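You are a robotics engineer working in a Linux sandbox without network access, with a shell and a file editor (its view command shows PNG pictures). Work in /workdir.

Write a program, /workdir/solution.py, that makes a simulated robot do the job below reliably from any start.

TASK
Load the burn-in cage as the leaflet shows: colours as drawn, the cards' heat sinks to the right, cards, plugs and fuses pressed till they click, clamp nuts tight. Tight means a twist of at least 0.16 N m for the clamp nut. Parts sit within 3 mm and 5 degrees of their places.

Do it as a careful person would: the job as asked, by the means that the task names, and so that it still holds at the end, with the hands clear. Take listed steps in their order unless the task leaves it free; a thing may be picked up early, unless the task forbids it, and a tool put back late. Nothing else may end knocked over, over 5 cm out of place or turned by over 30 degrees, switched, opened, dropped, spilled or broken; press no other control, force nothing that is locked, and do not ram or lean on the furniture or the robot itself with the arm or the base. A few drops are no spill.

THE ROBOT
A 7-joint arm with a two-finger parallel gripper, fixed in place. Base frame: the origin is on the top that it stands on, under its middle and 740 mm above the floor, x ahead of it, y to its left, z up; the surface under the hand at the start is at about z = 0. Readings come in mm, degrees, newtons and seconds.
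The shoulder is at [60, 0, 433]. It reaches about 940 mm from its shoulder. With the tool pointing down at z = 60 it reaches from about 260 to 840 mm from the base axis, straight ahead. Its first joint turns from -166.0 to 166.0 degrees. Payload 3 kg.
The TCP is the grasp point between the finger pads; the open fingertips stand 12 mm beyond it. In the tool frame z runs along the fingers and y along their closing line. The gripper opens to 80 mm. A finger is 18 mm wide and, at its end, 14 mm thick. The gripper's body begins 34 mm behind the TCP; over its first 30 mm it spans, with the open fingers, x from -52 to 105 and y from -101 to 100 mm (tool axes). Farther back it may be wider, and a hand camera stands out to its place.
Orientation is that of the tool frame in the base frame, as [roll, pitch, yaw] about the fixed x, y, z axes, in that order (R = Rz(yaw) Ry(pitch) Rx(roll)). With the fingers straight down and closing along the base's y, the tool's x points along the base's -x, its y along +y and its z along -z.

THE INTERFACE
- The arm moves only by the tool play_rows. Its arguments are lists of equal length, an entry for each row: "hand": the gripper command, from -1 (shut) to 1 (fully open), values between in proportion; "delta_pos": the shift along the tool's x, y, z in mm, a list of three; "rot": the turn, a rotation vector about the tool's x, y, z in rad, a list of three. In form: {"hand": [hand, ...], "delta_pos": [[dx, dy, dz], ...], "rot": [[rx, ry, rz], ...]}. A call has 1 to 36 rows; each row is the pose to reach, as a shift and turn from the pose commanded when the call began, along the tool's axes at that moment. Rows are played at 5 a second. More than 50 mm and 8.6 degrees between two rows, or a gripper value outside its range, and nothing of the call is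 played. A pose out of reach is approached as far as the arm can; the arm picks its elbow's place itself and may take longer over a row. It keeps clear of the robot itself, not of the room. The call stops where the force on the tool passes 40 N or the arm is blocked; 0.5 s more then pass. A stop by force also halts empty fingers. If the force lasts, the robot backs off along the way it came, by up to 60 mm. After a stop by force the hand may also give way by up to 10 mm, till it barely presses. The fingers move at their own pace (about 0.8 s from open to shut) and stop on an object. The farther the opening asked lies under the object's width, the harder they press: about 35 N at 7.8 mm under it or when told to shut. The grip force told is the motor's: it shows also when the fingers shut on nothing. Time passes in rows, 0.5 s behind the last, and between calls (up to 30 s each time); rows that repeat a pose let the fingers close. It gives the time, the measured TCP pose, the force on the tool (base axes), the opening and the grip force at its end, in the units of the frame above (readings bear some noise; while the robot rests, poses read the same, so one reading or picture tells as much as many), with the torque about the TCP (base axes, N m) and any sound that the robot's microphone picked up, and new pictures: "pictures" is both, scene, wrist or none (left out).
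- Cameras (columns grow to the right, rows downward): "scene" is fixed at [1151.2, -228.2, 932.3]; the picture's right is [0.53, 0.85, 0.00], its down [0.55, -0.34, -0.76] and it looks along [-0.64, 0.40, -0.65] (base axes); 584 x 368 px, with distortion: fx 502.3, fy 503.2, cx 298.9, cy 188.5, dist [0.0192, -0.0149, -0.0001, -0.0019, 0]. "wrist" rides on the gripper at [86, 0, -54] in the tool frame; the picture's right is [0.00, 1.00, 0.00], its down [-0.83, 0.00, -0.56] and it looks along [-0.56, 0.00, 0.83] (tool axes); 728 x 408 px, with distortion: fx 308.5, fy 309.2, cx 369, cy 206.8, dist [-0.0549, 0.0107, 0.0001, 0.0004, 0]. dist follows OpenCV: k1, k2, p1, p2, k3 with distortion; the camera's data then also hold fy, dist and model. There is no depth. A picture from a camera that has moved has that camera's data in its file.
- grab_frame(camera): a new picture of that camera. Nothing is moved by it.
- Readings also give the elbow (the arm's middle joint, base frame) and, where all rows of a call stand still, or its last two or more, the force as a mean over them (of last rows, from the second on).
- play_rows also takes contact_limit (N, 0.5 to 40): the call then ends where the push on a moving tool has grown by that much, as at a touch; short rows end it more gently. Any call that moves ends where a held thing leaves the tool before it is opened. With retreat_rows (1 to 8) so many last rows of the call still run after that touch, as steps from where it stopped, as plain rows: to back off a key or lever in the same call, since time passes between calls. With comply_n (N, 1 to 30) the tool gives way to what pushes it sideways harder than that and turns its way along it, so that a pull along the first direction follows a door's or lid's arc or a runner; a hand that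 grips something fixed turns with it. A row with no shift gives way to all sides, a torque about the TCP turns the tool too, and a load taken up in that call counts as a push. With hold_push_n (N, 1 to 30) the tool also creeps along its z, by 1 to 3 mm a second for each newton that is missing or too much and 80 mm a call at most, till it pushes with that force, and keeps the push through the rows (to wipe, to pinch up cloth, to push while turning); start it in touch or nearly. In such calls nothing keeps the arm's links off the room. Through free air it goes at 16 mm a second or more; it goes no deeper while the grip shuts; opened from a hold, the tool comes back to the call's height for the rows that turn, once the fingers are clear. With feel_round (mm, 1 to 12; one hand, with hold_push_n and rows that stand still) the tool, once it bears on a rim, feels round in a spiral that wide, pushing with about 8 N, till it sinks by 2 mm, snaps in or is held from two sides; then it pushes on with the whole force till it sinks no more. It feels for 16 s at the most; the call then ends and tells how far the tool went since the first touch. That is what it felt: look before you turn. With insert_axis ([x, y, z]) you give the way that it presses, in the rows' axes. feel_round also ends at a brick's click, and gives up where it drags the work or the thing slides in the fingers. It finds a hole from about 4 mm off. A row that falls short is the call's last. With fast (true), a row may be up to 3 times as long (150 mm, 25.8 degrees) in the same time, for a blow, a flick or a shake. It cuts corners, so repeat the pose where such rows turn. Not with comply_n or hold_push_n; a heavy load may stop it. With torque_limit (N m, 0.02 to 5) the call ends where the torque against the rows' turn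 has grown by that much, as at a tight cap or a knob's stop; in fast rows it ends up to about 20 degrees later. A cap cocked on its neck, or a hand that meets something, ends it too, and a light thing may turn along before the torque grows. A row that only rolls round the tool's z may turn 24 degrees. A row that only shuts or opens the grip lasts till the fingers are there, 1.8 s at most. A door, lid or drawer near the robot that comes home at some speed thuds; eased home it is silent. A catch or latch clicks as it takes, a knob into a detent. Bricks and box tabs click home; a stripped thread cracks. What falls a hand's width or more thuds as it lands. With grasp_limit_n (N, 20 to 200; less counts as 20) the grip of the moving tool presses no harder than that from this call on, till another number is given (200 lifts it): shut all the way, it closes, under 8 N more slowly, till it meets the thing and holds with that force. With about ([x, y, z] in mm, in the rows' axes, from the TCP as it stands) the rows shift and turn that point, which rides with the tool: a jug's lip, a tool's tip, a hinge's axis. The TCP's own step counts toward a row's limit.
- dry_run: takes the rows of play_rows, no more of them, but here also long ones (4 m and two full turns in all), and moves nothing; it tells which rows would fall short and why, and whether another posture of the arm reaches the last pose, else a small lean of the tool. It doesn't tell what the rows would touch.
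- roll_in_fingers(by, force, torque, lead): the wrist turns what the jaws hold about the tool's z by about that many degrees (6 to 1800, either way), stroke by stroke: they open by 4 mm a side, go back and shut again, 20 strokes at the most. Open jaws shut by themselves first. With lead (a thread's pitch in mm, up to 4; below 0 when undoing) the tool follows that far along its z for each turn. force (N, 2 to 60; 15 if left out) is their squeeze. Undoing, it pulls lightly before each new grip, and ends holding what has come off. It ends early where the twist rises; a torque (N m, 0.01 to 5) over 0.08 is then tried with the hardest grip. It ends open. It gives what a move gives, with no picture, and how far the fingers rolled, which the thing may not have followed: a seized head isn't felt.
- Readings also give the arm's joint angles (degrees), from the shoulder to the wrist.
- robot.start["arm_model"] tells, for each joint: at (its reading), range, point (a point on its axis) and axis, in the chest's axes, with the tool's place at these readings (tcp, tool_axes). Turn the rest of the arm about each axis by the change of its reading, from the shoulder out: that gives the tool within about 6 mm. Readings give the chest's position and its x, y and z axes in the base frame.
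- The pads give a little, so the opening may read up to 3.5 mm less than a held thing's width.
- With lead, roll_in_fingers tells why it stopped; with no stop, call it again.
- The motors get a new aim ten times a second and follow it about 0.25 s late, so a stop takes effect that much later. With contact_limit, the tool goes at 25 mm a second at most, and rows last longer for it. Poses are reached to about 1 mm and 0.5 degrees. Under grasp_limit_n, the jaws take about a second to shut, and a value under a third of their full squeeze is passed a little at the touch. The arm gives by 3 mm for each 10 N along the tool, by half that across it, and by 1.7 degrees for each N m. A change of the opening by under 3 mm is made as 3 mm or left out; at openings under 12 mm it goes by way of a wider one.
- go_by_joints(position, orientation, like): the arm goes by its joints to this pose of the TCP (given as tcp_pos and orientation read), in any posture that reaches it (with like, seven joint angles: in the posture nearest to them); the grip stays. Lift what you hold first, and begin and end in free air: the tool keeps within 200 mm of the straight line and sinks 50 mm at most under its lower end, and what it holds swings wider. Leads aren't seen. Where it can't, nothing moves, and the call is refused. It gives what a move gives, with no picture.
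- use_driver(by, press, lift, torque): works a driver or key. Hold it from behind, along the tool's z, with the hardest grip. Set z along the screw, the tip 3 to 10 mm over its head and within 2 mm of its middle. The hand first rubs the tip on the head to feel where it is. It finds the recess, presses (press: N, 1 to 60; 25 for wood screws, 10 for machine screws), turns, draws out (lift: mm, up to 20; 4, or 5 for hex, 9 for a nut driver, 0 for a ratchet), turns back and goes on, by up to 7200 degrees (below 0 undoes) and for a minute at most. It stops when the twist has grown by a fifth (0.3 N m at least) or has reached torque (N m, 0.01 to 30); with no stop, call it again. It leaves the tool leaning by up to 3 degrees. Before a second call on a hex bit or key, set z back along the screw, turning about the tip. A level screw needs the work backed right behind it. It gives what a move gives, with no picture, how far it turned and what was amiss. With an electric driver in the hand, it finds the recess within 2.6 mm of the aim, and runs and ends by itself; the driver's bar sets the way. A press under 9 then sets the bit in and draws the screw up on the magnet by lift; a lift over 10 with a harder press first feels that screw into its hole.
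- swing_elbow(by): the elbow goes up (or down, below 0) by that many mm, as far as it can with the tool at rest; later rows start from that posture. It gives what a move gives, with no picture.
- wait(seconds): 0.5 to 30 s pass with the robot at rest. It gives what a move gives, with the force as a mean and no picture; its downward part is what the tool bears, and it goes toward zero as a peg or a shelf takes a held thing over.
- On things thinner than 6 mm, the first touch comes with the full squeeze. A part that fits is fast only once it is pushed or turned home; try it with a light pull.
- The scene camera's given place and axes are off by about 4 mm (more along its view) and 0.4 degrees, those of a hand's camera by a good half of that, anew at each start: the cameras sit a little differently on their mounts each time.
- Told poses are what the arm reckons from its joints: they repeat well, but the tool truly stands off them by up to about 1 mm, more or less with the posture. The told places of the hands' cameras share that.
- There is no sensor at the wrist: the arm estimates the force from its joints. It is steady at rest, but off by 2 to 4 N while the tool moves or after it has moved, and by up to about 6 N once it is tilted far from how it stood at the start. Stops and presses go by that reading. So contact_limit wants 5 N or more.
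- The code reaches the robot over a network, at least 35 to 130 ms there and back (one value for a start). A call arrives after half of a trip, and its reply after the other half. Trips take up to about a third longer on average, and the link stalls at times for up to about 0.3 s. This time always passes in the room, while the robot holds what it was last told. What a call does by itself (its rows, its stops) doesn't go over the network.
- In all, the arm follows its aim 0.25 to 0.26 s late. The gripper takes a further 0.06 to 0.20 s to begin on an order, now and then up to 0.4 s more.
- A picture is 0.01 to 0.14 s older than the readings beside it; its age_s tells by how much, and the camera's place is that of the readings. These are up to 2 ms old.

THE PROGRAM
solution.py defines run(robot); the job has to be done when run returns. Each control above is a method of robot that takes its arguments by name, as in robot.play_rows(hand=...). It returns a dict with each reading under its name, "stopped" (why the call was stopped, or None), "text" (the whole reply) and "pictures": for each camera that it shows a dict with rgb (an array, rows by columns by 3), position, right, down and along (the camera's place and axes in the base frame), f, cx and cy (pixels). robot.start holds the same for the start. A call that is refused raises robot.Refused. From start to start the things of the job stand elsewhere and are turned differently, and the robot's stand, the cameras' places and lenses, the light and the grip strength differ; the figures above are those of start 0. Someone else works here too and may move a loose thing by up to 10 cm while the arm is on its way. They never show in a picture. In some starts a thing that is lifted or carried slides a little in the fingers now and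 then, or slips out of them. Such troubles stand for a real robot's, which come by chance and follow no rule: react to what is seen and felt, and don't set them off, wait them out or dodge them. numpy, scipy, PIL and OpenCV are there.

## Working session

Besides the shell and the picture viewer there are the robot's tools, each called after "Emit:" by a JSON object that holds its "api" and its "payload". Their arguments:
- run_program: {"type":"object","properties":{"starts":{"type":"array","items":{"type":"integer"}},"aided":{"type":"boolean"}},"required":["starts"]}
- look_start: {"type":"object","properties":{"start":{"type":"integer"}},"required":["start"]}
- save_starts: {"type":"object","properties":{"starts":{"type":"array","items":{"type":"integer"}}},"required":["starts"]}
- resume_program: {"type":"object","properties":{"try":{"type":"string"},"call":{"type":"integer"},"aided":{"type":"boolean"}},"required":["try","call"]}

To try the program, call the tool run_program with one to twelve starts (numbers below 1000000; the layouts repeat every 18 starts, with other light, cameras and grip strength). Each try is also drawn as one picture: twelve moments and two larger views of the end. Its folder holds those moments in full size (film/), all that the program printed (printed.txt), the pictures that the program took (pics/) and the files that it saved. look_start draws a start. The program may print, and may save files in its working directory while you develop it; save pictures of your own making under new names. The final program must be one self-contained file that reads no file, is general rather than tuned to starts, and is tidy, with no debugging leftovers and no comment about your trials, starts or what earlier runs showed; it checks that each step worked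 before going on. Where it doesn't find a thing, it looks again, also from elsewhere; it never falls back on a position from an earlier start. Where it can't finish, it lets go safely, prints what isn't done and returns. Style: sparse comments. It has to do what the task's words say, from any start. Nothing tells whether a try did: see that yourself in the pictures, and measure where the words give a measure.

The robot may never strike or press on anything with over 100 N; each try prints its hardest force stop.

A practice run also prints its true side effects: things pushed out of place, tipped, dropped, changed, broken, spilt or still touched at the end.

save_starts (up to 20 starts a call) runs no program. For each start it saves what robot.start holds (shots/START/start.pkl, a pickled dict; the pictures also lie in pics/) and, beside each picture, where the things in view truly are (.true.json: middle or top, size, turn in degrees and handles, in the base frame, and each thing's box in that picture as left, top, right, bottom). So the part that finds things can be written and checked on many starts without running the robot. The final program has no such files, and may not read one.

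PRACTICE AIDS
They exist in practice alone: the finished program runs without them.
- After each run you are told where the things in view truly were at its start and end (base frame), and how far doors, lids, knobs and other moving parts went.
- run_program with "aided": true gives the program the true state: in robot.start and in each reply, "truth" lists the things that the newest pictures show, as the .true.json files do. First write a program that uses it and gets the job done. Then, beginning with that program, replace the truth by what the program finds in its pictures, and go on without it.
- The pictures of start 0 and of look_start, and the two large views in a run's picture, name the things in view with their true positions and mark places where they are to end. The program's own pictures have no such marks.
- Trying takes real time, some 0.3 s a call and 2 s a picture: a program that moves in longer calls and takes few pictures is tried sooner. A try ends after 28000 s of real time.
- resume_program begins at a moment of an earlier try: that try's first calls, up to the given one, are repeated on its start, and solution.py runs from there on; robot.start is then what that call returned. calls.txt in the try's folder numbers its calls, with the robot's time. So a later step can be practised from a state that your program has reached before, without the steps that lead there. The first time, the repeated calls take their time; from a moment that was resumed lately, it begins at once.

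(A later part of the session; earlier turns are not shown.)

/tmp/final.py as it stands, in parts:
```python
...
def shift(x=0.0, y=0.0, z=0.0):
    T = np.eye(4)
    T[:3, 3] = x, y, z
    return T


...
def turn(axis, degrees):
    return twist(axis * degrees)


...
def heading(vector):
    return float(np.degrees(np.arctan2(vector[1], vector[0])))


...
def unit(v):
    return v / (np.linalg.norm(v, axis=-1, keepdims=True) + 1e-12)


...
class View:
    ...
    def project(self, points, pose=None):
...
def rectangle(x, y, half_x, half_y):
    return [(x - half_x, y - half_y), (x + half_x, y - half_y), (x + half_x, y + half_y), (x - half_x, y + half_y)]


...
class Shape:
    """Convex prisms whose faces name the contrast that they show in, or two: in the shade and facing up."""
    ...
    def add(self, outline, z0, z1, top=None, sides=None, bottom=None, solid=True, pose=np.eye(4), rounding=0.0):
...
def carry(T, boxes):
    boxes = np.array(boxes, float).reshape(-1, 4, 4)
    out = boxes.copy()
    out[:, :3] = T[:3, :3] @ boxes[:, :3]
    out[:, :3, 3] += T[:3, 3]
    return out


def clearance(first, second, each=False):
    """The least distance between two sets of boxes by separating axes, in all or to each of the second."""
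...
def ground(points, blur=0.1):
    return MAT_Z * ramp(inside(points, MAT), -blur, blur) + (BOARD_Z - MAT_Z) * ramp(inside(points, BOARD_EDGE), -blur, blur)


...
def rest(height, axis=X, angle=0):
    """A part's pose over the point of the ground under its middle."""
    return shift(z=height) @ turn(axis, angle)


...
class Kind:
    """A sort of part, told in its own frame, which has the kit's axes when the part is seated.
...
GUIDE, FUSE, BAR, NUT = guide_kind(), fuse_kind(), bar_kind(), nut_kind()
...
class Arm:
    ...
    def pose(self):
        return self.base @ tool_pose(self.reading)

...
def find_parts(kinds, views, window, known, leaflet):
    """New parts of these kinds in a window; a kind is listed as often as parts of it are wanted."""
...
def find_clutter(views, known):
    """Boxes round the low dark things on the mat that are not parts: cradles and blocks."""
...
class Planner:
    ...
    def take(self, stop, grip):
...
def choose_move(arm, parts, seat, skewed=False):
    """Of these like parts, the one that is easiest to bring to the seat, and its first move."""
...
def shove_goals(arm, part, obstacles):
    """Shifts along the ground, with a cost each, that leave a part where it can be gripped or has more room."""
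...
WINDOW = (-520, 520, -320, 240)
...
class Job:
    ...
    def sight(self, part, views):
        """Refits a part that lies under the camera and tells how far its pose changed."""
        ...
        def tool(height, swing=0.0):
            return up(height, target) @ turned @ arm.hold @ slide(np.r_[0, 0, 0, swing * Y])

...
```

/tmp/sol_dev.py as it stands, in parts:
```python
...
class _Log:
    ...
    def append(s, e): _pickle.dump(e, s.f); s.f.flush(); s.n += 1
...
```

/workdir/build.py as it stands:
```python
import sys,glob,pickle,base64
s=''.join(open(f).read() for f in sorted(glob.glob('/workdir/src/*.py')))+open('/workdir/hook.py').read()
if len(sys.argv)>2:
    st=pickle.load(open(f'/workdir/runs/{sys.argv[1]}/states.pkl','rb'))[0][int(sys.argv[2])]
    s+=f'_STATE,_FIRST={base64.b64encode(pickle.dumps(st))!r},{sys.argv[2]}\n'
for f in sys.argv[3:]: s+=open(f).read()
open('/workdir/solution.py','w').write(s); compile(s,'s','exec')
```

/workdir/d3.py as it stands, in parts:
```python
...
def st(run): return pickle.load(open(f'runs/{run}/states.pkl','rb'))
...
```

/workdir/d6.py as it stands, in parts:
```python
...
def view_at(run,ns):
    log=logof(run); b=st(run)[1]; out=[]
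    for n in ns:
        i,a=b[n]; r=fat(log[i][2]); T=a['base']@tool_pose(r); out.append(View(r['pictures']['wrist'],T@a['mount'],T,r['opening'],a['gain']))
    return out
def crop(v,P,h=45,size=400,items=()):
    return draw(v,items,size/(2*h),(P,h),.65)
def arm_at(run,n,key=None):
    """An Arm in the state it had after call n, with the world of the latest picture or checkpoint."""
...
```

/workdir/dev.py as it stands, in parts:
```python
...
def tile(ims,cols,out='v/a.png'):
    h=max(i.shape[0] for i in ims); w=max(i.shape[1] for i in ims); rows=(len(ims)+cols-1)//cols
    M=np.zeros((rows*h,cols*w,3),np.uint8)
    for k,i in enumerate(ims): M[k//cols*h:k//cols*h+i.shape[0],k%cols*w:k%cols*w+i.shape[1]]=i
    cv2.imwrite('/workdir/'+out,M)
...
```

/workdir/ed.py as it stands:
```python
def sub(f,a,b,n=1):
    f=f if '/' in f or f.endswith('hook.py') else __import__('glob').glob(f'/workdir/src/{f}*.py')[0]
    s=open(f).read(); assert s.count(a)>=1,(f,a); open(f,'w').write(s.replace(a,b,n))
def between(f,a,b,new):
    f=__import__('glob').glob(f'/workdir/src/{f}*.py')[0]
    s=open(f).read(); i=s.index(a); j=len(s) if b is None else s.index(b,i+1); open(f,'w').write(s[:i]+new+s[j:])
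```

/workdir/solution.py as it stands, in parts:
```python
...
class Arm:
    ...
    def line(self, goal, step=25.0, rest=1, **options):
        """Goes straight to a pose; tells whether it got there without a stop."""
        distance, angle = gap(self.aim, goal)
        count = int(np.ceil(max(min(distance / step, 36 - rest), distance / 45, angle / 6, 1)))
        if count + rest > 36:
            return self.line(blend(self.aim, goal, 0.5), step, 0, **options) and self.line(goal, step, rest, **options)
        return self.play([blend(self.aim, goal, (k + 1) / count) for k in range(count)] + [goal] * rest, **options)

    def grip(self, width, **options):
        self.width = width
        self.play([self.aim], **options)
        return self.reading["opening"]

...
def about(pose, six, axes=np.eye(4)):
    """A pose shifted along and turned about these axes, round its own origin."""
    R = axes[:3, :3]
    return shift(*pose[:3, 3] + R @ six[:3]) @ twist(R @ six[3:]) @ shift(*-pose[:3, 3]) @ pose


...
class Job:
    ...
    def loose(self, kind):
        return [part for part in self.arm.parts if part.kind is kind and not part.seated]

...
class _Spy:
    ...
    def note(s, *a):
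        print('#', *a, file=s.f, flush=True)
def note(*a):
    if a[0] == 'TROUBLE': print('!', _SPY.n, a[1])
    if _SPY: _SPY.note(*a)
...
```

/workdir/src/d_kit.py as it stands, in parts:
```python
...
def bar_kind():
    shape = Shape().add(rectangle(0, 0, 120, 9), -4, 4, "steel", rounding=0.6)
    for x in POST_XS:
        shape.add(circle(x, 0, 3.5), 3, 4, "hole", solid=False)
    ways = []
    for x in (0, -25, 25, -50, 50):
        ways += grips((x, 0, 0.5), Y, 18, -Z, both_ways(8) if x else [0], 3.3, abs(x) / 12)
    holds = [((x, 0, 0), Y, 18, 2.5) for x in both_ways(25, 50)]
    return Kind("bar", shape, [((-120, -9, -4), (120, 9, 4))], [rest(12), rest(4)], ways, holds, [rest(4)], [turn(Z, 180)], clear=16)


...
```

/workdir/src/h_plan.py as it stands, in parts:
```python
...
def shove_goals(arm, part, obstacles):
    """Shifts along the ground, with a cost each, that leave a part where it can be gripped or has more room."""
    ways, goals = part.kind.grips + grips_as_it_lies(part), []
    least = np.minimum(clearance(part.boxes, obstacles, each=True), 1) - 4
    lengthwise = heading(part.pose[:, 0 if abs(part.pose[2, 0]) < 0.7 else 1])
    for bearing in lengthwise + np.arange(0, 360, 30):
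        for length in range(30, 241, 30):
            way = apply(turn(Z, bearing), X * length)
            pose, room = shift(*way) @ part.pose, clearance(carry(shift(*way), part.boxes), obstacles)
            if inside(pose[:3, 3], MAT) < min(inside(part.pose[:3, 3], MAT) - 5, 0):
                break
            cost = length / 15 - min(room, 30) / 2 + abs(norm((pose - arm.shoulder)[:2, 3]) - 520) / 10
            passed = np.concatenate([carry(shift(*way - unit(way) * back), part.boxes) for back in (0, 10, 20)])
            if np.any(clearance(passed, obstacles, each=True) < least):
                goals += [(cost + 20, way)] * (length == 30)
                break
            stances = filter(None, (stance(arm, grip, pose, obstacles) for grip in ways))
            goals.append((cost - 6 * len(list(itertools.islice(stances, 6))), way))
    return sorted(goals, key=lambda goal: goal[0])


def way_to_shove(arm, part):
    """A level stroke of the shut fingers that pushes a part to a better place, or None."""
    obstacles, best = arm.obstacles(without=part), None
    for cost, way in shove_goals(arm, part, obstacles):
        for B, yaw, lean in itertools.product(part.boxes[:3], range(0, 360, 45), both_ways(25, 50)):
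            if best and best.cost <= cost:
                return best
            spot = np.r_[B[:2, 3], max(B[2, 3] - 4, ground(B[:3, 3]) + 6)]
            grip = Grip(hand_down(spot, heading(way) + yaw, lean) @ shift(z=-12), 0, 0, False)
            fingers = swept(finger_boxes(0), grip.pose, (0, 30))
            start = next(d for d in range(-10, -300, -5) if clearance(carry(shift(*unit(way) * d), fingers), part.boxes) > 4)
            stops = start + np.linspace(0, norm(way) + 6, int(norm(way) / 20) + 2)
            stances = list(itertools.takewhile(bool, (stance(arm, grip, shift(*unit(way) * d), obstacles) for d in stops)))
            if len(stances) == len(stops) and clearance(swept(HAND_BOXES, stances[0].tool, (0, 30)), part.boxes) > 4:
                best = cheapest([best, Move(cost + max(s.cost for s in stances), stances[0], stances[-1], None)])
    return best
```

View /workdir/v/a.png

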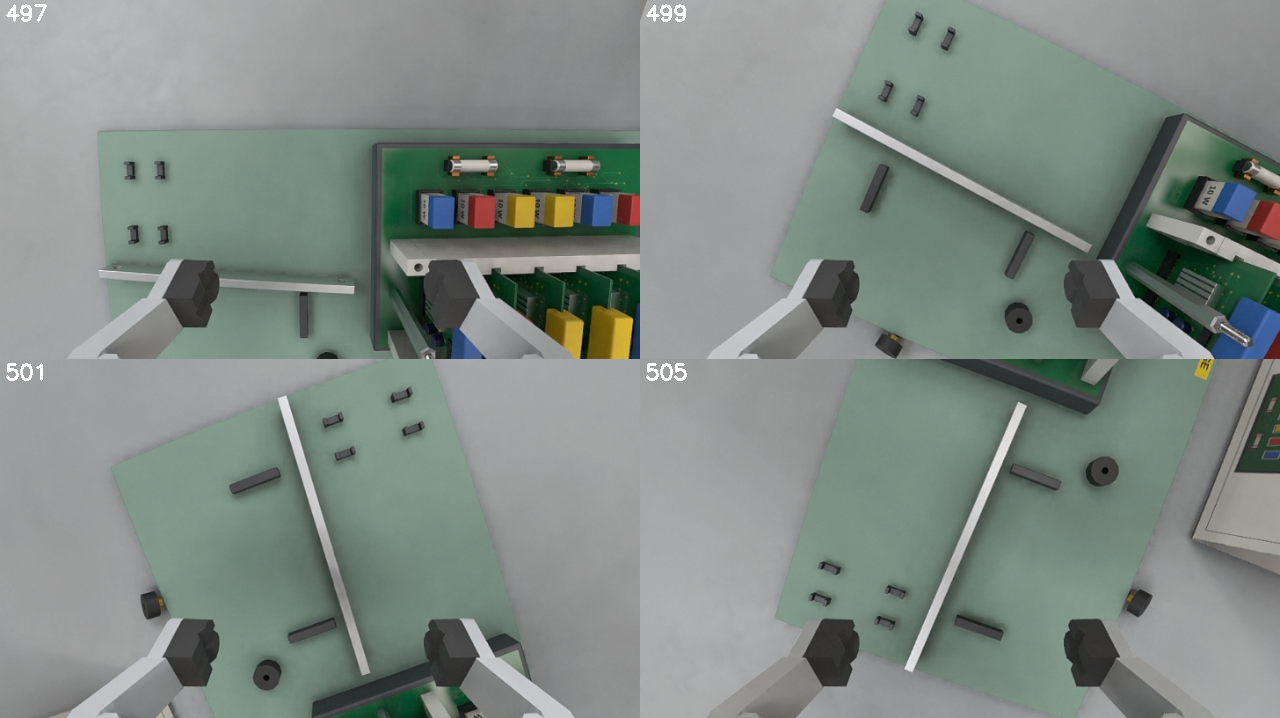

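```bash
cd /workdir && sed -n 110,289p src/b_vision.py; cat ev_shove.py | head -30
```

```text
    def rays(self, uv):
        K = np.array([[self.focal[0], 0, self.centre[0]], [0, self.focal[1], self.centre[1]], [0, 0, 1]])
        flat = cv2.undistortPoints(np.asarray(uv, float).reshape(-1, 1, 2), K, self.dist).reshape(-1, 2)
        return np.c_[flat, np.ones(len(flat))] @ self.pose[:3, :3].T

    def shows(self, uv, margin=3):
        inside = np.all((uv >= margin) & (uv <= self.size - 1 - margin), -1)
        ij = np.clip(np.round(uv), 0, self.size - 1).astype(int)
        return inside & (self.free[ij[..., 1], ij[..., 0]] > 0)


def ramp(values, zero, one):
    return np.clip((values - zero) / (one - zero), 0, 1)


def sample(image, uv):
    uv = np.asarray(uv, np.float32)
    grid = uv.reshape(-1, uv.shape[-2], 2)
    out = cv2.remap(image, grid, None, cv2.INTER_LINEAR, borderMode=cv2.BORDER_REPLICATE)
    return out.reshape(uv.shape[:-1] + image.shape[2:])


def rectangle(x, y, half_x, half_y):
    return [(x - half_x, y - half_y), (x + half_x, y - half_y), (x + half_x, y + half_y), (x - half_x, y + half_y)]


def circle(x, y, radius, sides=12):
    return [(x + radius * np.cos(a), y + radius * np.sin(a)) for a in np.arange(sides) * 2 * np.pi / sides]


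class Shape:
    """Convex prisms whose faces name the contrast that they show in, or two: in the shade and facing up."""

    def __init__(self):
        self.corners = np.zeros((0, 3))
        self.faces, self.tints, self.edges, self.solids, self.roundings = [], [], [], [], []

    def add(self, outline, z0, z1, top=None, sides=None, bottom=None, solid=True, pose=np.eye(4), rounding=0.0):
        n, c, f = len(outline), len(self.corners), len(self.faces)
        points = [(x, y, z) for z in (z0, z1) for x, y in outline]
        self.corners = np.vstack([self.corners, apply(pose, points)])
        for i in range(n):
            j = (i + 1) % n
            self.faces.append((c + i, c + j, c + n + j))
            self.edges += [(c + i, c + j, f + i, f + n + 1), (c + n + i, c + n + j, f + i, f + n),
                           (c + j, c + n + j, f + i, f + j)]
        self.faces += [(c + n, c + n + 1, c + n + 2), (c + 2, c + 1, c)]
        self.tints += [sides] * n + [top, bottom]
        self.roundings += [rounding] * (n + 2)
        if solid:
            self.solids.append(slice(f, f + n + 2))
        return self

    def without(self, tint):
        other = copy.copy(self)
        other.tints = [None if name == tint else name for name in self.tints]
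        return other

    def tints_when(self, normals):
        return [tint[int(normal[2] > 0.4)] if isinstance(tint, tuple) else tint for tint, normal in zip(self.tints, normals)]

    def planes(self, corners):
        a, b, c = corners[np.array(self.faces).T]
        normals = unit(np.cross(b - a, c - a))
        return normals, np.sum(normals * a, 1)

    def hides(self, corners, points, eye):
        normals, offsets = self.planes(corners)
        hidden = np.zeros(len(points), bool)
        for part in self.solids:
            depth = offsets[part] - 0.15 - points @ normals[part].T
            rate = (eye - points) @ normals[part].T
            t = depth / np.where(np.abs(rate) < 1e-9, 1e-9, rate)
            enter = np.where(rate < 0, t, 0).max(1).clip(0)
            hidden |= enter < np.where(rate >= 0, t, 1).min(1).clip(None, 1)
        return hidden

    def outline(self, corners, view, eye_pose, spacing):
        """Points on the borders of the tinted faces that face the camera."""
        eye = eye_pose[:3, 3]
        normals, offsets = self.planes(corners)
        facing, tints = normals @ eye - offsets > 0, self.tints_when(normals)
        pixels = view.project(corners, eye_pose)
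        found = []
        for i, j, f, g in self.edges:
            for a, b in ((f, g), (g, f)):
                if facing[a] and tints[a] and not (facing[b] and tints[b] == tints[a]):
                    count = int(np.clip(norm(pixels[i] - pixels[j]) / spacing, 1, 60))
                    out = unit(normals[b] - normals[a] * (normals[a] @ normals[b]))
                    inset = 0 * out
                    if self.roundings[a] and not facing[b]:
                        both = normals[a] + normals[b]
                        side = unit(np.cross(corners[j] - corners[i], corners[i] - eye))
                        inset = self.roundings[a] * (side * np.sign(side @ both) - both)
                    found += [(i, j, t, out, inset, tints[a]) for t in (np.arange(count) + 1) / (count + 1)]
        return [np.array(column) for column in zip(*found)]


class Edges:
    """The model's border points in one view, matched with the picture's edges."""

    def __init__(self, shape, corners, view, eye_pose, reach, blockers=(), spacing=4.0):
        self.view, self.expected, self.count = view, 0, 0
        found = shape.outline(corners, view, eye_pose, spacing)
        if not found:
            return
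        self.i, self.j, self.t, out, self.inset, tint = found
        points = self.points(corners)
        uv = view.project(points, eye_pose)
        along = unit(view.project(points + 0.3 * unit(corners[self.j] - corners[self.i]), eye_pose) - uv)
        normal = along[:, ::-1] * (1, -1)
        normal *= np.sign(np.sum(normal * (view.project(points + 0.3 * out, eye_pose) - uv), 1))[:, None]
        seen = view.shows(uv + 2 * normal) & view.shows(uv - 2 * normal)
        for other, its_corners in [(shape, corners), *blockers]:
            seen &= ~other.hides(its_corners, points - self.inset, eye_pose[:3, 3])
        steps = np.arange(-reach - 1.5, reach + 1.6, 0.5)
        lines = uv[:, None] + steps[:, None] * normal[:, None]
        fall = np.zeros((len(uv), len(steps) - 4), np.float32)
        possible = np.ones(fall.shape, bool)
        for name in set(tint):
            mine, plain = tint == name, name == "any" or name in FAINT and reach <= 3
            image = view.photo.rgb() if plain else view.photo.map(name)
            profile = sum(sample(image, lines[mine] + s * along[mine, None]) for s in (-1, 0, 1)) / 3
            change = profile[:, :-4] - profile[:, 4:]
            fall[mine] = np.linalg.norm(change, axis=-1) / 2.5 if plain else change
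            if name in COLOURS:
                within, beyond = (sample(view.photo.purity(name), lines[mine, 2:-2] + s * normal[mine, None]) for s in (-2.5, 2.5))
                possible[mine] = (within > 0.06) & (beyond < 0.75 * within)
        seen &= (tint != "any") | (reach <= 4)
        steps, rows = steps[2:-2], np.arange(len(uv))
        peaks = (fall[:, 1:-1] >= fall[:, :-2]) & (fall[:, 1:-1] > fall[:, 2:]) & possible[:, 1:-1]
        best = np.argmax(peaks * fall[:, 1:-1] / (1 + (steps[1:-1] / reach) ** 2), 1) + 1
        a, b, c = (fall[rows, best + k] for k in (-1, 0, 1))
        offset = steps[best] + 0.25 * np.clip((a - c) / np.minimum(a - 2 * b + c, -1e-6), -1, 1)
        keep = seen & peaks[rows, best - 1] & (b > 4)
        worth = np.where(np.isin(tint, COLOURS), 1.0, 0.5)
        self.expected, self.count, self.worth = worth[seen].sum(), int(keep.sum()), worth[keep]
        self.i, self.j, self.t, self.inset, self.normal = (a[keep] for a in (self.i, self.j, self.t, self.inset, normal))
        self.target = (uv + offset[:, None] * normal)[keep]
        self.weight = np.clip(b[keep] / 18, 0, 1)

    def points(self, corners):
        return corners[self.i] + self.t[:, None] * (corners[self.j] - corners[self.i]) + self.inset

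    def misses(self, corners, eye_pose):
        return np.sum((self.view.project(self.points(corners), eye_pose) - self.target) * self.normal, 1)


def fit(shape, views, state, spread, reaches, blockers=()):
    """Fits numbers x, which are about 0 within spread, to the views' edges.

    state(x) gives the shape's corners and the views' camera poses. Returns x and the share of
    the model's visible border that lies on an edge.
    """
    spread = np.asarray(spread, float)
    x, share = np.zeros(len(spread)), 0.0
    for reach in reaches:
        corners, eyes = state(x)
        matches = [Edges(shape, corners, v, eye, reach, blockers) for v, eye in zip(views, eyes)]
        if sum(m.count for m in matches) < 8:
            return x, 0.0

        def misses(x):
            corners, eyes = state(x)
            return np.concatenate([m.misses(corners, eye) for m, eye in zip(matches, eyes) if m.count])

        strength = np.concatenate([m.weight for m in matches if m.count])
        r = misses(x)
        J = np.stack([(misses(x + 0.01 * e) - r) / 0.01 for e in np.eye(len(x))], 1)
        step = np.zeros(len(x))
        for scale in np.geomspace(reach, max(0.15 * reach, 0.5), 5):
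            w = strength / (1 + ((r + J @ step) / scale) ** 2) ** 2 / max(1.0, scale)
            step = -np.linalg.solve((J.T * w) @ J + np.diag(spread ** -2), (J.T * w) @ r + x / spread ** 2)
        x = x + step
        worth = np.concatenate([m.worth for m in matches if m.count])
        share = float(worth[np.abs(r + J @ step) < 1.0].sum() / sum(m.expected for m in matches))
    return x, share


from d21 import *
for run,n,i,seat in pickle.load(open('fallen.pkl','rb')):
    if f'{run[9:]}:{n}' in ('74:213','74:303','81:262'):
        arm=arm_at(run,n); arm.failures=[]; part=arm.parts[i]; t=time.process_time()
        m=way_to_shove(arm,part); print(run,n,part.pose[:3,3],part.pose[2,:3],arm.shoulder[:2,3],m and (m.cost,m.take.tool[:3,3],m.put.tool[:3,3],m.take.tool[2,2]),time.process_time()-t)
```

```bash
cd /workdir && cat > d28.py <<'E'
from d6 import *
run='024_start253'
b=st(run)[1]
ns=[n for n in sorted(b) if 464<=n<=465 or 484<=n<=505]
vs=view_at(run,ns); ims=[]
for n,v in zip(ns,vs):
    P=np.array([261.,70 if n<470 else 28,19.]); uv=v.project(P[None])[0]
    if 60<uv[0]<670 and 30<uv[1]<380:
        im=crop(v,P,150,520); cv2.putText(im,str(n),(5,20),0,.7,(255,255,255),2); ims.append(im)
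tile(ims[:9],3)
E
python3 d28.py
```

```text
(no output)
```

View /workdir/v/a.png

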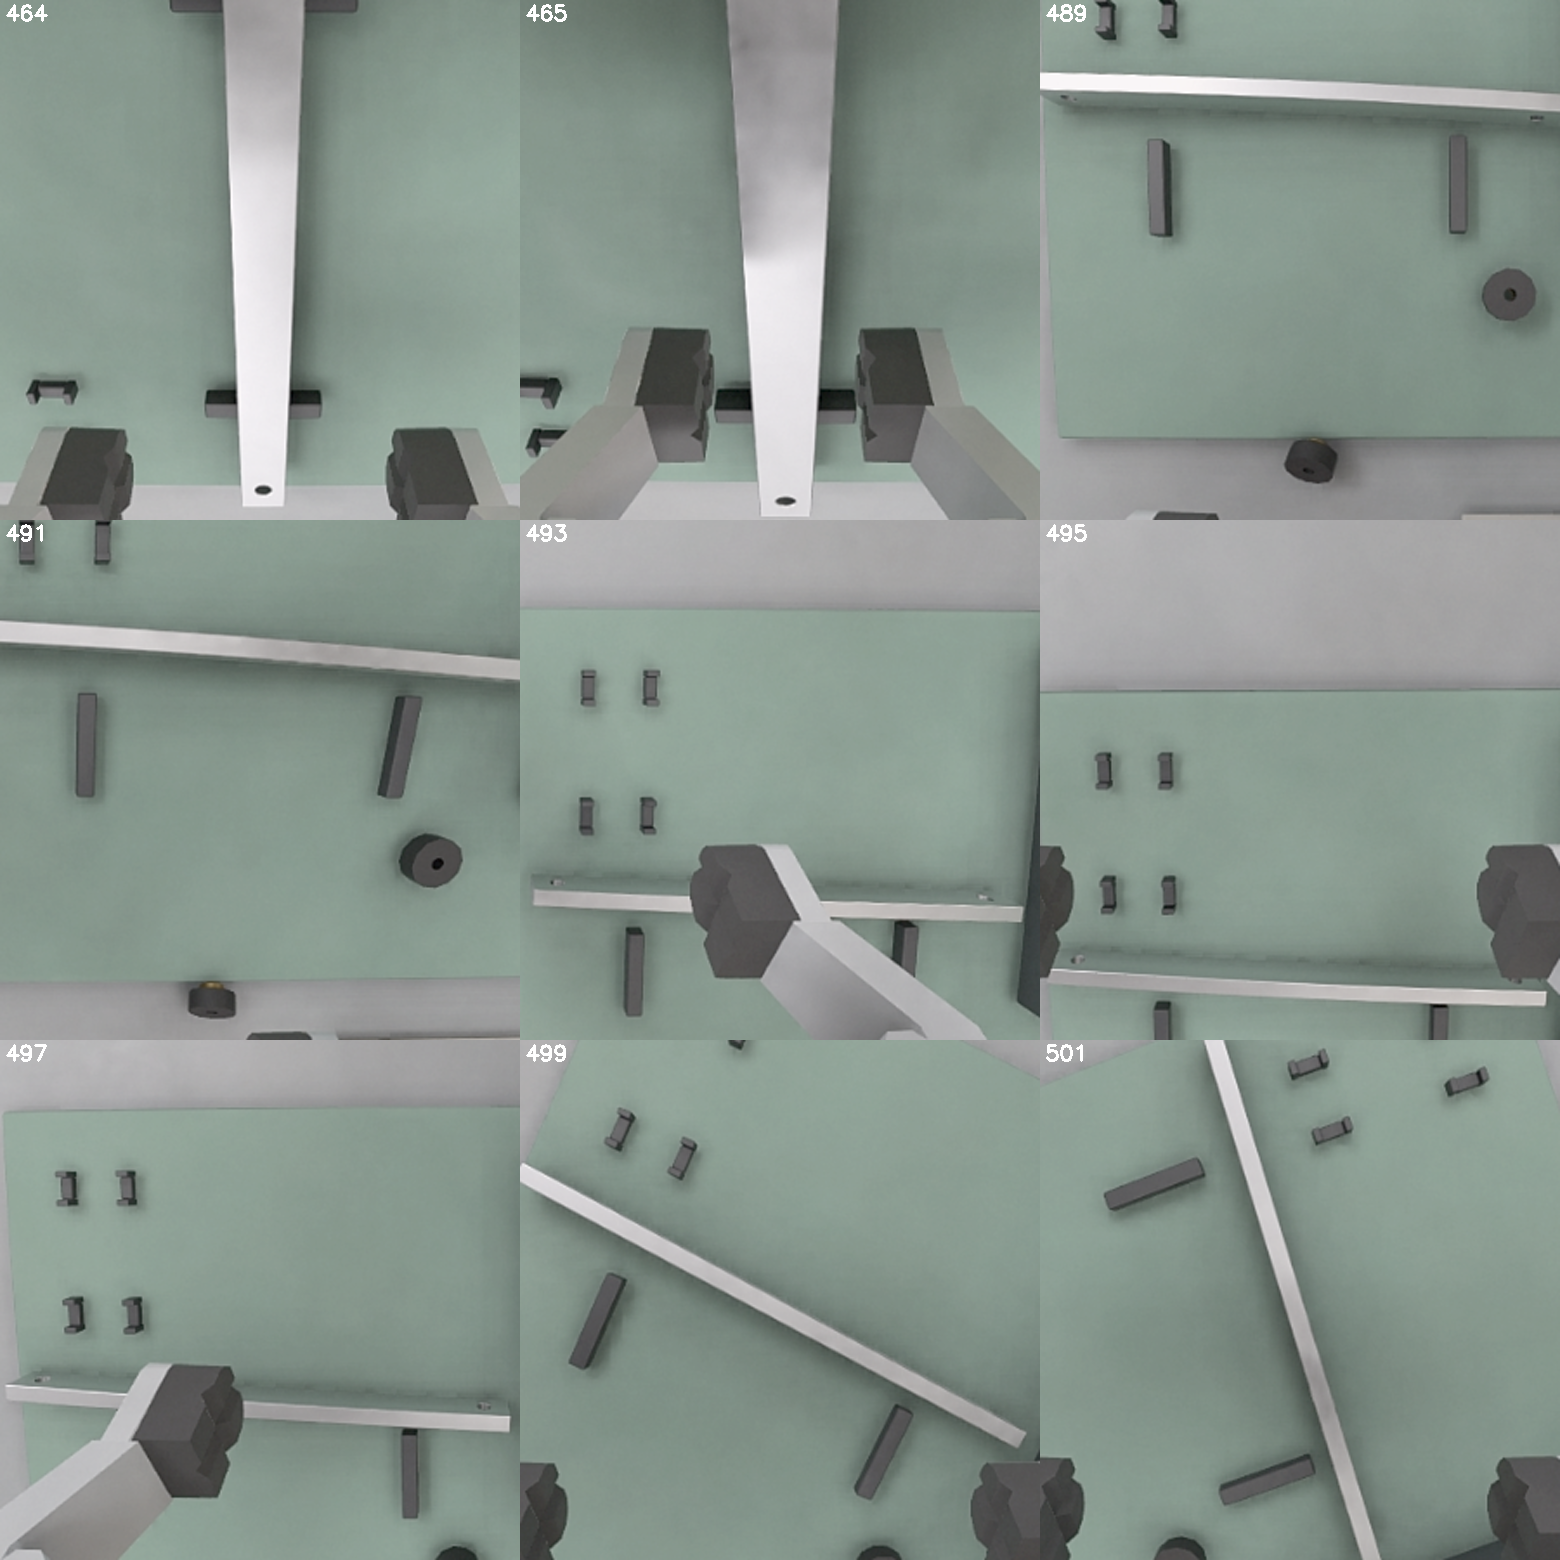

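```bash
cd /workdir && cat > /tmp/e.py <<'E'
import sys; sys.path.insert(0,'/workdir')
from ed import *
sub('d','''    shape = Shape().add(rectangle(0, 0, 120, 9), -4, 4, "steel", rounding=0.6)''','''    shape = Shape().add(rectangle(0, 0, 120, 9), -4, 4, *[(None, "steel")] * 3, rounding=0.6)''')
sub('d','''    return Kind("bar", shape, [((-120, -9, -4), (120, 9, 4))], [rest(12), rest(4)], ways, holds, [rest(4)], [turn(Z, 180)], clear=16)''',
'''    rests = [rest(12), rest(4), rest(9, X, 90)]
    return Kind("bar", shape, [((-120, -9, -4), (120, 9, 4))], rests, ways, holds, [rest(4)], [turn(Z, 180)], clear=16)''')
sub('h','''def way_to_shove(arm, part):
    """A level stroke of the shut fingers that pushes a part to a better place, or None."""
    obstacles, best = arm.obstacles(without=part), None
    for cost, way in shove_goals(arm, part, obstacles):''','''def topple_goals(part, obstacles):
    """The two ways for a part on its edge to fall, each with a cost."""
    ways = np.outer((16, -16), unit(part.pose[:3, 2] * (1, 1, 0)))
    return [(-min(clearance(carry(shift(*way), part.boxes), obstacles), 10), way) for way in ways]


def way_to_shove(arm, part):
    """A level stroke of the shut fingers that pushes a part to a better place or tips the bar off its edge, or None."""
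    obstacles, best, on_edge = arm.obstacles(without=part), None, part.kind is BAR and abs(part.pose[2, 2]) < 0.6
    goals = topple_goals(part, obstacles) if on_edge else shove_goals(arm, part, obstacles)
    for cost, way in sorted(goals, key=lambda goal: goal[0]):''')
sub('h','''    return sorted(goals, key=lambda goal: goal[0])


def topple''','''    return goals


def topple''')
sub('h','spot = np.r_[B[:2, 3], max(B[2, 3] - 4, ground(B[:3, 3]) + 6)]','spot = np.r_[B[:2, 3], part.top - 4 if on_edge else max(B[2, 3] - 4, ground(B[:3, 3]) + 6)]')
E
python3 /tmp/e.py && python3 build.py && cat dev.py | head -20 && cat > d30.py <<'E'
from d6 import *
import dev
dev.note=lambda *a:print('#',*a)
run='024_start253'
b=st(run)[1]
for lo,hi,look in ((477,497,(498,505)),(519,539,(540,547)),(561,581,(582,589))):
    ns=[n for n in sorted(b) if lo<=n<=hi]
    vs=view_at(run,ns); arm=arm_at(run,hi); arm.failures=[]
    known=[p for p in arm.parts if p.kind is not BAR]
    found=find_parts([BAR],vs,WINDOW,known,arm.fixtures['leaflet'])
    p=found[0]; print(p.pose[:3,3],p.pose[2,:3],heading(p.pose[:,0]),p.score,p.askew)
    arm.parts=known+found; arm.fixtures['clutter']=find_clutter(vs,arm.parts)
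    j=Job.__new__(Job); j.arm=arm
    j.sight(p,view_at(run,[n for n in sorted(b) if look[0]<=n<=look[1]])); print(p.pose[2,:3])
    print(choose_move(arm,[p],shift(0,37,119)),choose_move(arm,[p],shift(0,37,119),True))
    m=way_to_shove(arm,p); print(m.cost,m.take.tool[:3,3],m.put.tool[:3,3],m.take.tool[:3,1],m.take.tool[2,2])
E
time python3 d30.py
```

```text
import glob, pickle, json, sys, time
for _f in sorted(glob.glob('/workdir/src/*.py')): exec(compile(open(_f).read(),_f,'exec'))
def load(run, frame=np.eye(4), corr=np.zeros(6)):
    out=[]
    for r in pickle.load(open(glob.glob(f'/workdir/runs/{run}*/log.pkl')[0],'rb')):
        tool=tool_pose(dict(tcp_pos=r['tcp'],orientation=r['ori']))
        out.append(View(r['pic'],inverse(frame)@View.told_pose(r['pic'])@nudge(corr),inverse(frame)@tool,r['opening']))
    return out
def draw(view,items,scale=2,crop=None,gamma=.75,wire=False):
    im=(255*(view.photo.rgb().clip(0,255)[...,::-1]/255.)**gamma).astype(np.uint8)
    o=np.zeros(2)
    if crop is not None:
        if len(crop)==2: 
            c=np.round(view.project(np.array(crop[0],float))).astype(int); h=crop[1]
            c=np.clip(c,h,view.size-h); crop=(c[0]-h,c[1]-h,c[0]+h,c[1]+h)
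        im=im[crop[1]:crop[3],crop[0]:crop[2]]; o=np.array(crop[:2])
    im=cv2.resize(im,None,fx=scale,fy=scale,interpolation=cv2.INTER_CUBIC)
    for shape,c in items:
        if c.shape==(4,4): c=apply(c,shape.corners)
        if wire:
[270.44  30.41  17.08] [-0.  1.  0.] 176.69960748400814 0.7712604293391538 False
# sight bar [270.46  30.56  16.98] [0.18 0.03] 0.95
[-0.  1. -0.]
(None, None) (None, None)
-7.482436034012979 [271.89  55.51  33.98] [270.63  33.55  33.98] [0.06 1.   0.  ] -1.0
[265.32  19.71  17.05] [ 0.  1. -0.] 0.32970980613584294 0.819135219006035 False
# sight bar [265.27  19.74  16.98] [0.09 0.09] 0.97
[-0.  1. -0.]
(None, None) (None, None)
-8.943960147270896 [265.39  -5.26  33.98] [265.29  16.74  33.98] [-0.7  -0.71  0.  ] -1.0
[266.32  23.54  16.96] [-0.  1.  0.] 179.2314817810102 0.8283525980298152 False
# sight bar [266.57  23.38  17.  ] [0.3  0.03] 1.0
[-0.  1. -0.]
(None, None) (None, None)
-4.5632285735754445 [266.24  -1.62  34.  ] [266.53  20.38  34.  ] [-0.72 -0.7   0.  ] -1.0
real	0m20.757s
user	0m20.122s
sys	0m0.799s
```

```bash
cd /workdir && grep -h "slipped" runs/0[12]*/printed.txt | grep "^!" | sed 's/^! [0-9]* //; s/red\|blue\|yellow//' | sort | uniq -c; ls -d runs/01[6-9]* runs/02* | wc -l; for f in runs/0*/trace.txt; do awk -v f=$f '/^  T .*plug/ && $NF>130 {print f, $0; exit}' $f; done; cat x_drop.py; grep -l "" runs/0*/printed.txt | xargs grep -H "^Stopped" | cut -c1-170 | tail -40
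```

```text
     51 the  card slipped out of the fingers
      1 the bar slipped out of the fingers
     23 the guide slipped out of the fingers
62
import os as _os
_ID = int(_os.getcwd().rsplit('start', 1)[1]); _rng = np.random.default_rng(_ID + _FIRST); _dropped = set()
_pick = Job.pick
def _pick2(self, part, take):
    ok = _pick(self, part, take); arm = self.arm
    if ok and part.kind.name == 'card' and len(self.todo) not in _dropped and len(self.todo) in (17, 15, 13):
        _dropped.add(len(self.todo)); far = _rng.choice((3, 6, 30))
        arm.line(about(arm.aim, np.r_[_rng.normal(0, far, 2), _rng.uniform(0, 15), _rng.normal(0, 2, 3)]))
        held, arm.held = arm.held, None; arm.grip(arm.held_width + 5); note('dropped', far); arm.held = held; arm.grip(0)
    return ok
Job.pick = _pick2
_advance = Job.advance
def _adv(self):
    if len(self.todo) <= 11: raise SystemError('subset done')
    return _advance(self)
Job.advance = _adv
runs/010_start36/printed.txt:Stopped because no free way for the arm. Not done: blue card, yellow card, yellow card, red card, blue card, red plug, blue plug, yellow plug
runs/010_start38/printed.txt:Stopped because the fingers met something at the fuse. Not done: fuse, bar, nut, nut.
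runs/010_start39/printed.txt:Stopped because something lies where a part was to be set down. Not done: fuse, bar, nut, nut.
runs/010_start47/printed.txt:Stopped because no free way for the arm. Not done: all steps.
runs/010_start50/printed.txt:Stopped because no free way for the arm. Not done: bar, nut, nut.
runs/014_start72/printed.txt:Stopped because no blue card was found within reach. Not done: blue card, yellow card, red plug, blue plug, yellow plug, yellow plug, red plu
runs/014_start73/printed.txt:Stopped because no red card was found within reach. Not done: red card, red plug, blue plug, yellow plug, yellow plug, red plug, blue plug, f
runs/014_start74/printed.txt:Stopped because no blue card was found within reach. Not done: blue card, yellow card, red plug, blue plug, yellow plug, yellow plug, red plu
runs/014_start81/printed.txt:Stopped because no yellow card was found within reach. Not done: yellow card, red card, blue card, red plug, blue plug, yellow plug, yellow p
runs/014_start83/printed.txt:Stopped because no red card was found within reach. Not done: red card, red plug, blue plug, yellow plug, yellow plug, red plug, blue plug, f
runs/015_start104/printed.txt:Stopped because the hand's camera could not be calibrated. Not done: all steps.
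runs/015_start91/printed.txt:Stopped because the red plug did not click home. Not done: red plug, blue plug, fuse, fuse, bar, nut, nut.
runs/015_start92/printed.txt:Stopped because the red plug did not click home. Not done: red plug, blue plug, fuse, fuse, bar, nut, nut.
runs/018_start153/printed.txt:Stopped because no guide was found within reach. Not done: guide, red card, blue card, yellow card, yellow card, red card, blue card, red pl
runs/019_start162/printed.txt:Stopped because no red card was found within reach. Not done: red card, red plug, blue plug, yellow plug, yellow plug, red plug, blue plug, 
runs/019_start164/printed.txt:Stopped because the red card was not gripped well. Not done: red card, red plug, blue plug, yellow plug, yellow plug, red plug, blue plug, f
runs/019_start173/printed.txt:Stopped because no red card lay where it could be gripped. Not done: red card, red plug, blue plug, yellow plug, yellow plug, red plug, blue
runs/020_start180/printed.txt:Stopped because a part could not be set down. Not done: fuse, fuse, bar, nut, nut.
runs/020_start187/printed.txt:Stopped because a part could not be set down. Not done: fuse, bar, nut, nut.
runs/020_start196/printed.txt:Stopped because no nut was found within reach. Not done: nut.
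runs/021_start204/printed.txt:Stopped because no nut was found within reach. Not done: nut.
runs/021_start205/printed.txt:Stopped because the fuse did not click home. Not done: fuse, fuse, bar, nut, nut.
runs/021_start215/printed.txt:Stopped because no fuse was found within reach. Not done: fuse, bar, nut, nut.
runs/024_start253/printed.txt:Stopped because no bar lay where it could be gripped. Not done: bar, nut, nut.
```

```bash
cd /workdir && for f in runs/01[0-6]*/trace.txt runs/02[0-4]*/trace.txt; do awk -v f=${f:5:12} '/^[0-9]/{p=l; l=$0} /^# TROUBLE.*slipped/{sub(/ F .*/,"",l); sub(/ F .*/,"",p); print f, $4, $5, "|", p, "|", l}' $f; done | sed 's/  */ /g'
```

```text
010_start36/ blue card | 102 play t218 [-281.9 21.2 88.7] | 103 play t221 [-281.8 20.5 168. ]
010_start36/ blue card | 143 play t305 [-349. 18.9 171.7] | 144 play t305 [-349.2 18.7 171.6]
010_start39/ guide slipped | 48 play t114 [-258.5 150.6 55.6] | 49 play t116 [-258.4 150.2 108.8]
014_start72/ red card | 86 play t176 [-247.3 36.8 174.2] | 87 play t177 [-247.2 36.8 174.2]
014_start72/ yellow card | 519 play t1002 [-176.6 27.3 187.1] | 520 play t1003 [-176.6 27.3 187. ]
014_start72/ yellow card | 635 go_b t1209 [-33.1 -23.8 225.8] | 636 go_b t1211 [-13.2 19.2 257.4]
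014_start73/ red card | 141 play t297 [-151. 5. 187.4] | 142 play t298 [-151. 5. 187.4]
014_start73/ yellow card | 312 play t656 [-314.8 12.6 178.9] | 313 play t657 [-314.8 12.6 178.8]
014_start73/ blue card | 469 play t946 [-273.8 21.4 174. ] | 470 play t947 [-273.9 21.4 174. ]
014_start74/ red card | 87 play t189 [-245.6 20.1 182.7] | 88 play t190 [-245.6 20.2 182.6]
014_start74/ yellow card | 177 play t386 [-204.5 7.4 185.7] | 178 play t387 [-204.5 7.4 185.7]
014_start74/ blue card | 256 play t564 [-338.1 24.1 172.1] | 257 play t566 [-338.1 24.1 172.1]
014_start81/ red card | 85 play t184 [-243.9 16.1 181.6] | 86 play t185 [-243.9 16.1 181.5]
014_start81/ red card | 130 play t286 [-272.5 58.1 95.3] | 131 play t288 [-268.1 68.9 107.7]
014_start81/ yellow card | 217 play t479 [-203.7 12.1 171.1] | 218 play t480 [-203.7 12.1 171.1]
014_start83/ red card | 92 play t186 [-253.8 15.9 176.5] | 93 play t188 [-253.8 15.9 176.5]
014_start83/ yellow card | 240 play t464 [-319.8 15. 176.6] | 241 play t465 [-319.8 15. 176.5]
014_start83/ red card | 348 play t679 [-226.8 -19.8 200.9] | 349 play t680 [-226.8 -19.8 200.9]
014_start86/ red card | 86 play t181 [-253.8 38. 177.8] | 87 play t182 [-253.8 38. 177.7]
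014_start86/ yellow card | 206 play t429 [-317.8 18.1 89.2] | 207 play t431 [-318.5 18.2 123.5]
014_start86/ yellow card | 252 play t530 [-317.5 16.8 172.6] | 253 play t532 [-317.5 16.7 172.6]
014_start86/ red card | 352 play t735 [-269.2 -48.4 186.5] | 353 play t736 [-269.2 -48.4 186.4]
014_start86/ red card | 395 play t812 [-201.5 -31.9 62.6] | 396 play t814 [-201.4 -31.9 92.8]
015_start101 guide slipped | 52 play t98 [-257.3 151.9 56.3] | 53 play t100 [-257. 151.4 116.3]
015_start91/ yellow card | 118 play t225 [-318. 17.1 89. ] | 119 play t226 [-317.7 16.8 156.3]
016_start119 yellow card | 150 play t306 [-209.9 14.8 89. ] | 151 play t308 [-209.8 14.3 156.6]
020_start190 guide slipped | 46 go_b t103 [-259.5 150.1 225.9] | 47 go_b t104 [-216.8 141.8 225.2]
020_start192 guide slipped | 54 play t106 [-257.4 152. 56. ] | 55 play t107 [-257.3 151.9 87.9]
020_start197 guide slipped | 68 play t134 [-257.7 96.4 61.2] | 69 play t137 [-257.4 96. 121.7]
020_start197 blue card | 144 play t277 [-353.7 18.4 88.7] | 145 play t279 [-353.3 17.9 141.7]
022_start220 guide slipped | 47 play t106 [-258.2 151.7 55.9] | 48 play t108 [-258.1 151.2 103.6]
022_start220 guide slipped | 84 play t183 [-257.6 152.2 55.8] | 85 play t184 [-257.4 151.6 109. ]
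022_start220 red card | 157 play t332 [-245.9 17.8 93.8] | 158 play t334 [-246.1 17.4 173.1]
022_start224 red card | 84 play t179 [-246.1 18. 93.5] | 85 play t181 [-245.6 18.1 173. ]
024_start243 yellow card | 135 play t290 [-313.2 18.4 92.8] | 136 play t292 [-313.2 18.1 127.1]
024_start245 guide slipped | 49 play t113 [-257.8 151.7 56.4] | 50 play t114 [-258.2 151.2 109.5]
024_start245 yellow card | 163 play t348 [-318.9 20.8 89. ] | 164 play t350 [-317.8 19.9 141.7]
024_start253 bar slipped | 468 play t881 [260.4 70.4 84.6] | 469 go_b t882 [262.3 71.3 188.9]
```

```bash
cd /workdir && cat > x_dropb.py <<'E'
import os as _os
_ID = int(_os.getcwd().rsplit('start', 1)[1]); _rng = np.random.default_rng(_ID); _dropped = []
_pick = Job.pick
def _pick2(self, part, take):
    ok = _pick(self, part, take); arm = self.arm
    if ok and part.kind is BAR and len(_dropped) < 3:
        _dropped.append(1); self.mishaps = 0
        goal = about(arm.aim, np.r_[_rng.normal(0, 3), 0, _rng.uniform(0, 60), _rng.normal(0, 12), _rng.normal(0, 4, 2)])
        goal[:2, 3] += np.clip((262, 72) - arm.aim[:2, 3], -60, 60)
        arm.line(goal)
        held, arm.held = arm.held, None; arm.grip(arm.held_width + 5); note('dropped'); arm.held = held; arm.grip(0)
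    return ok
Job.pick = _pick2
_prepare = Job.prepare
def _prep(self):
    _prepare(self); self.later = self.todo[:16] + self.todo[17:]; self.todo = self.todo[16:17]
Job.prepare = _prep
def _missing(self):
    wanted = collections.Counter(kind for kind, _ in self.todo + getattr(self, 'later', []))
    return [kind for kind in wanted for _ in range(wanted[kind] - len(self.loose(kind)))]
Job.missing = _missing
E
python3 build.py && cat x_dropb.py >> solution.py && python3 -c "compile(open('solution.py').read(),'s','exec')"
```

```text
(no output)
```

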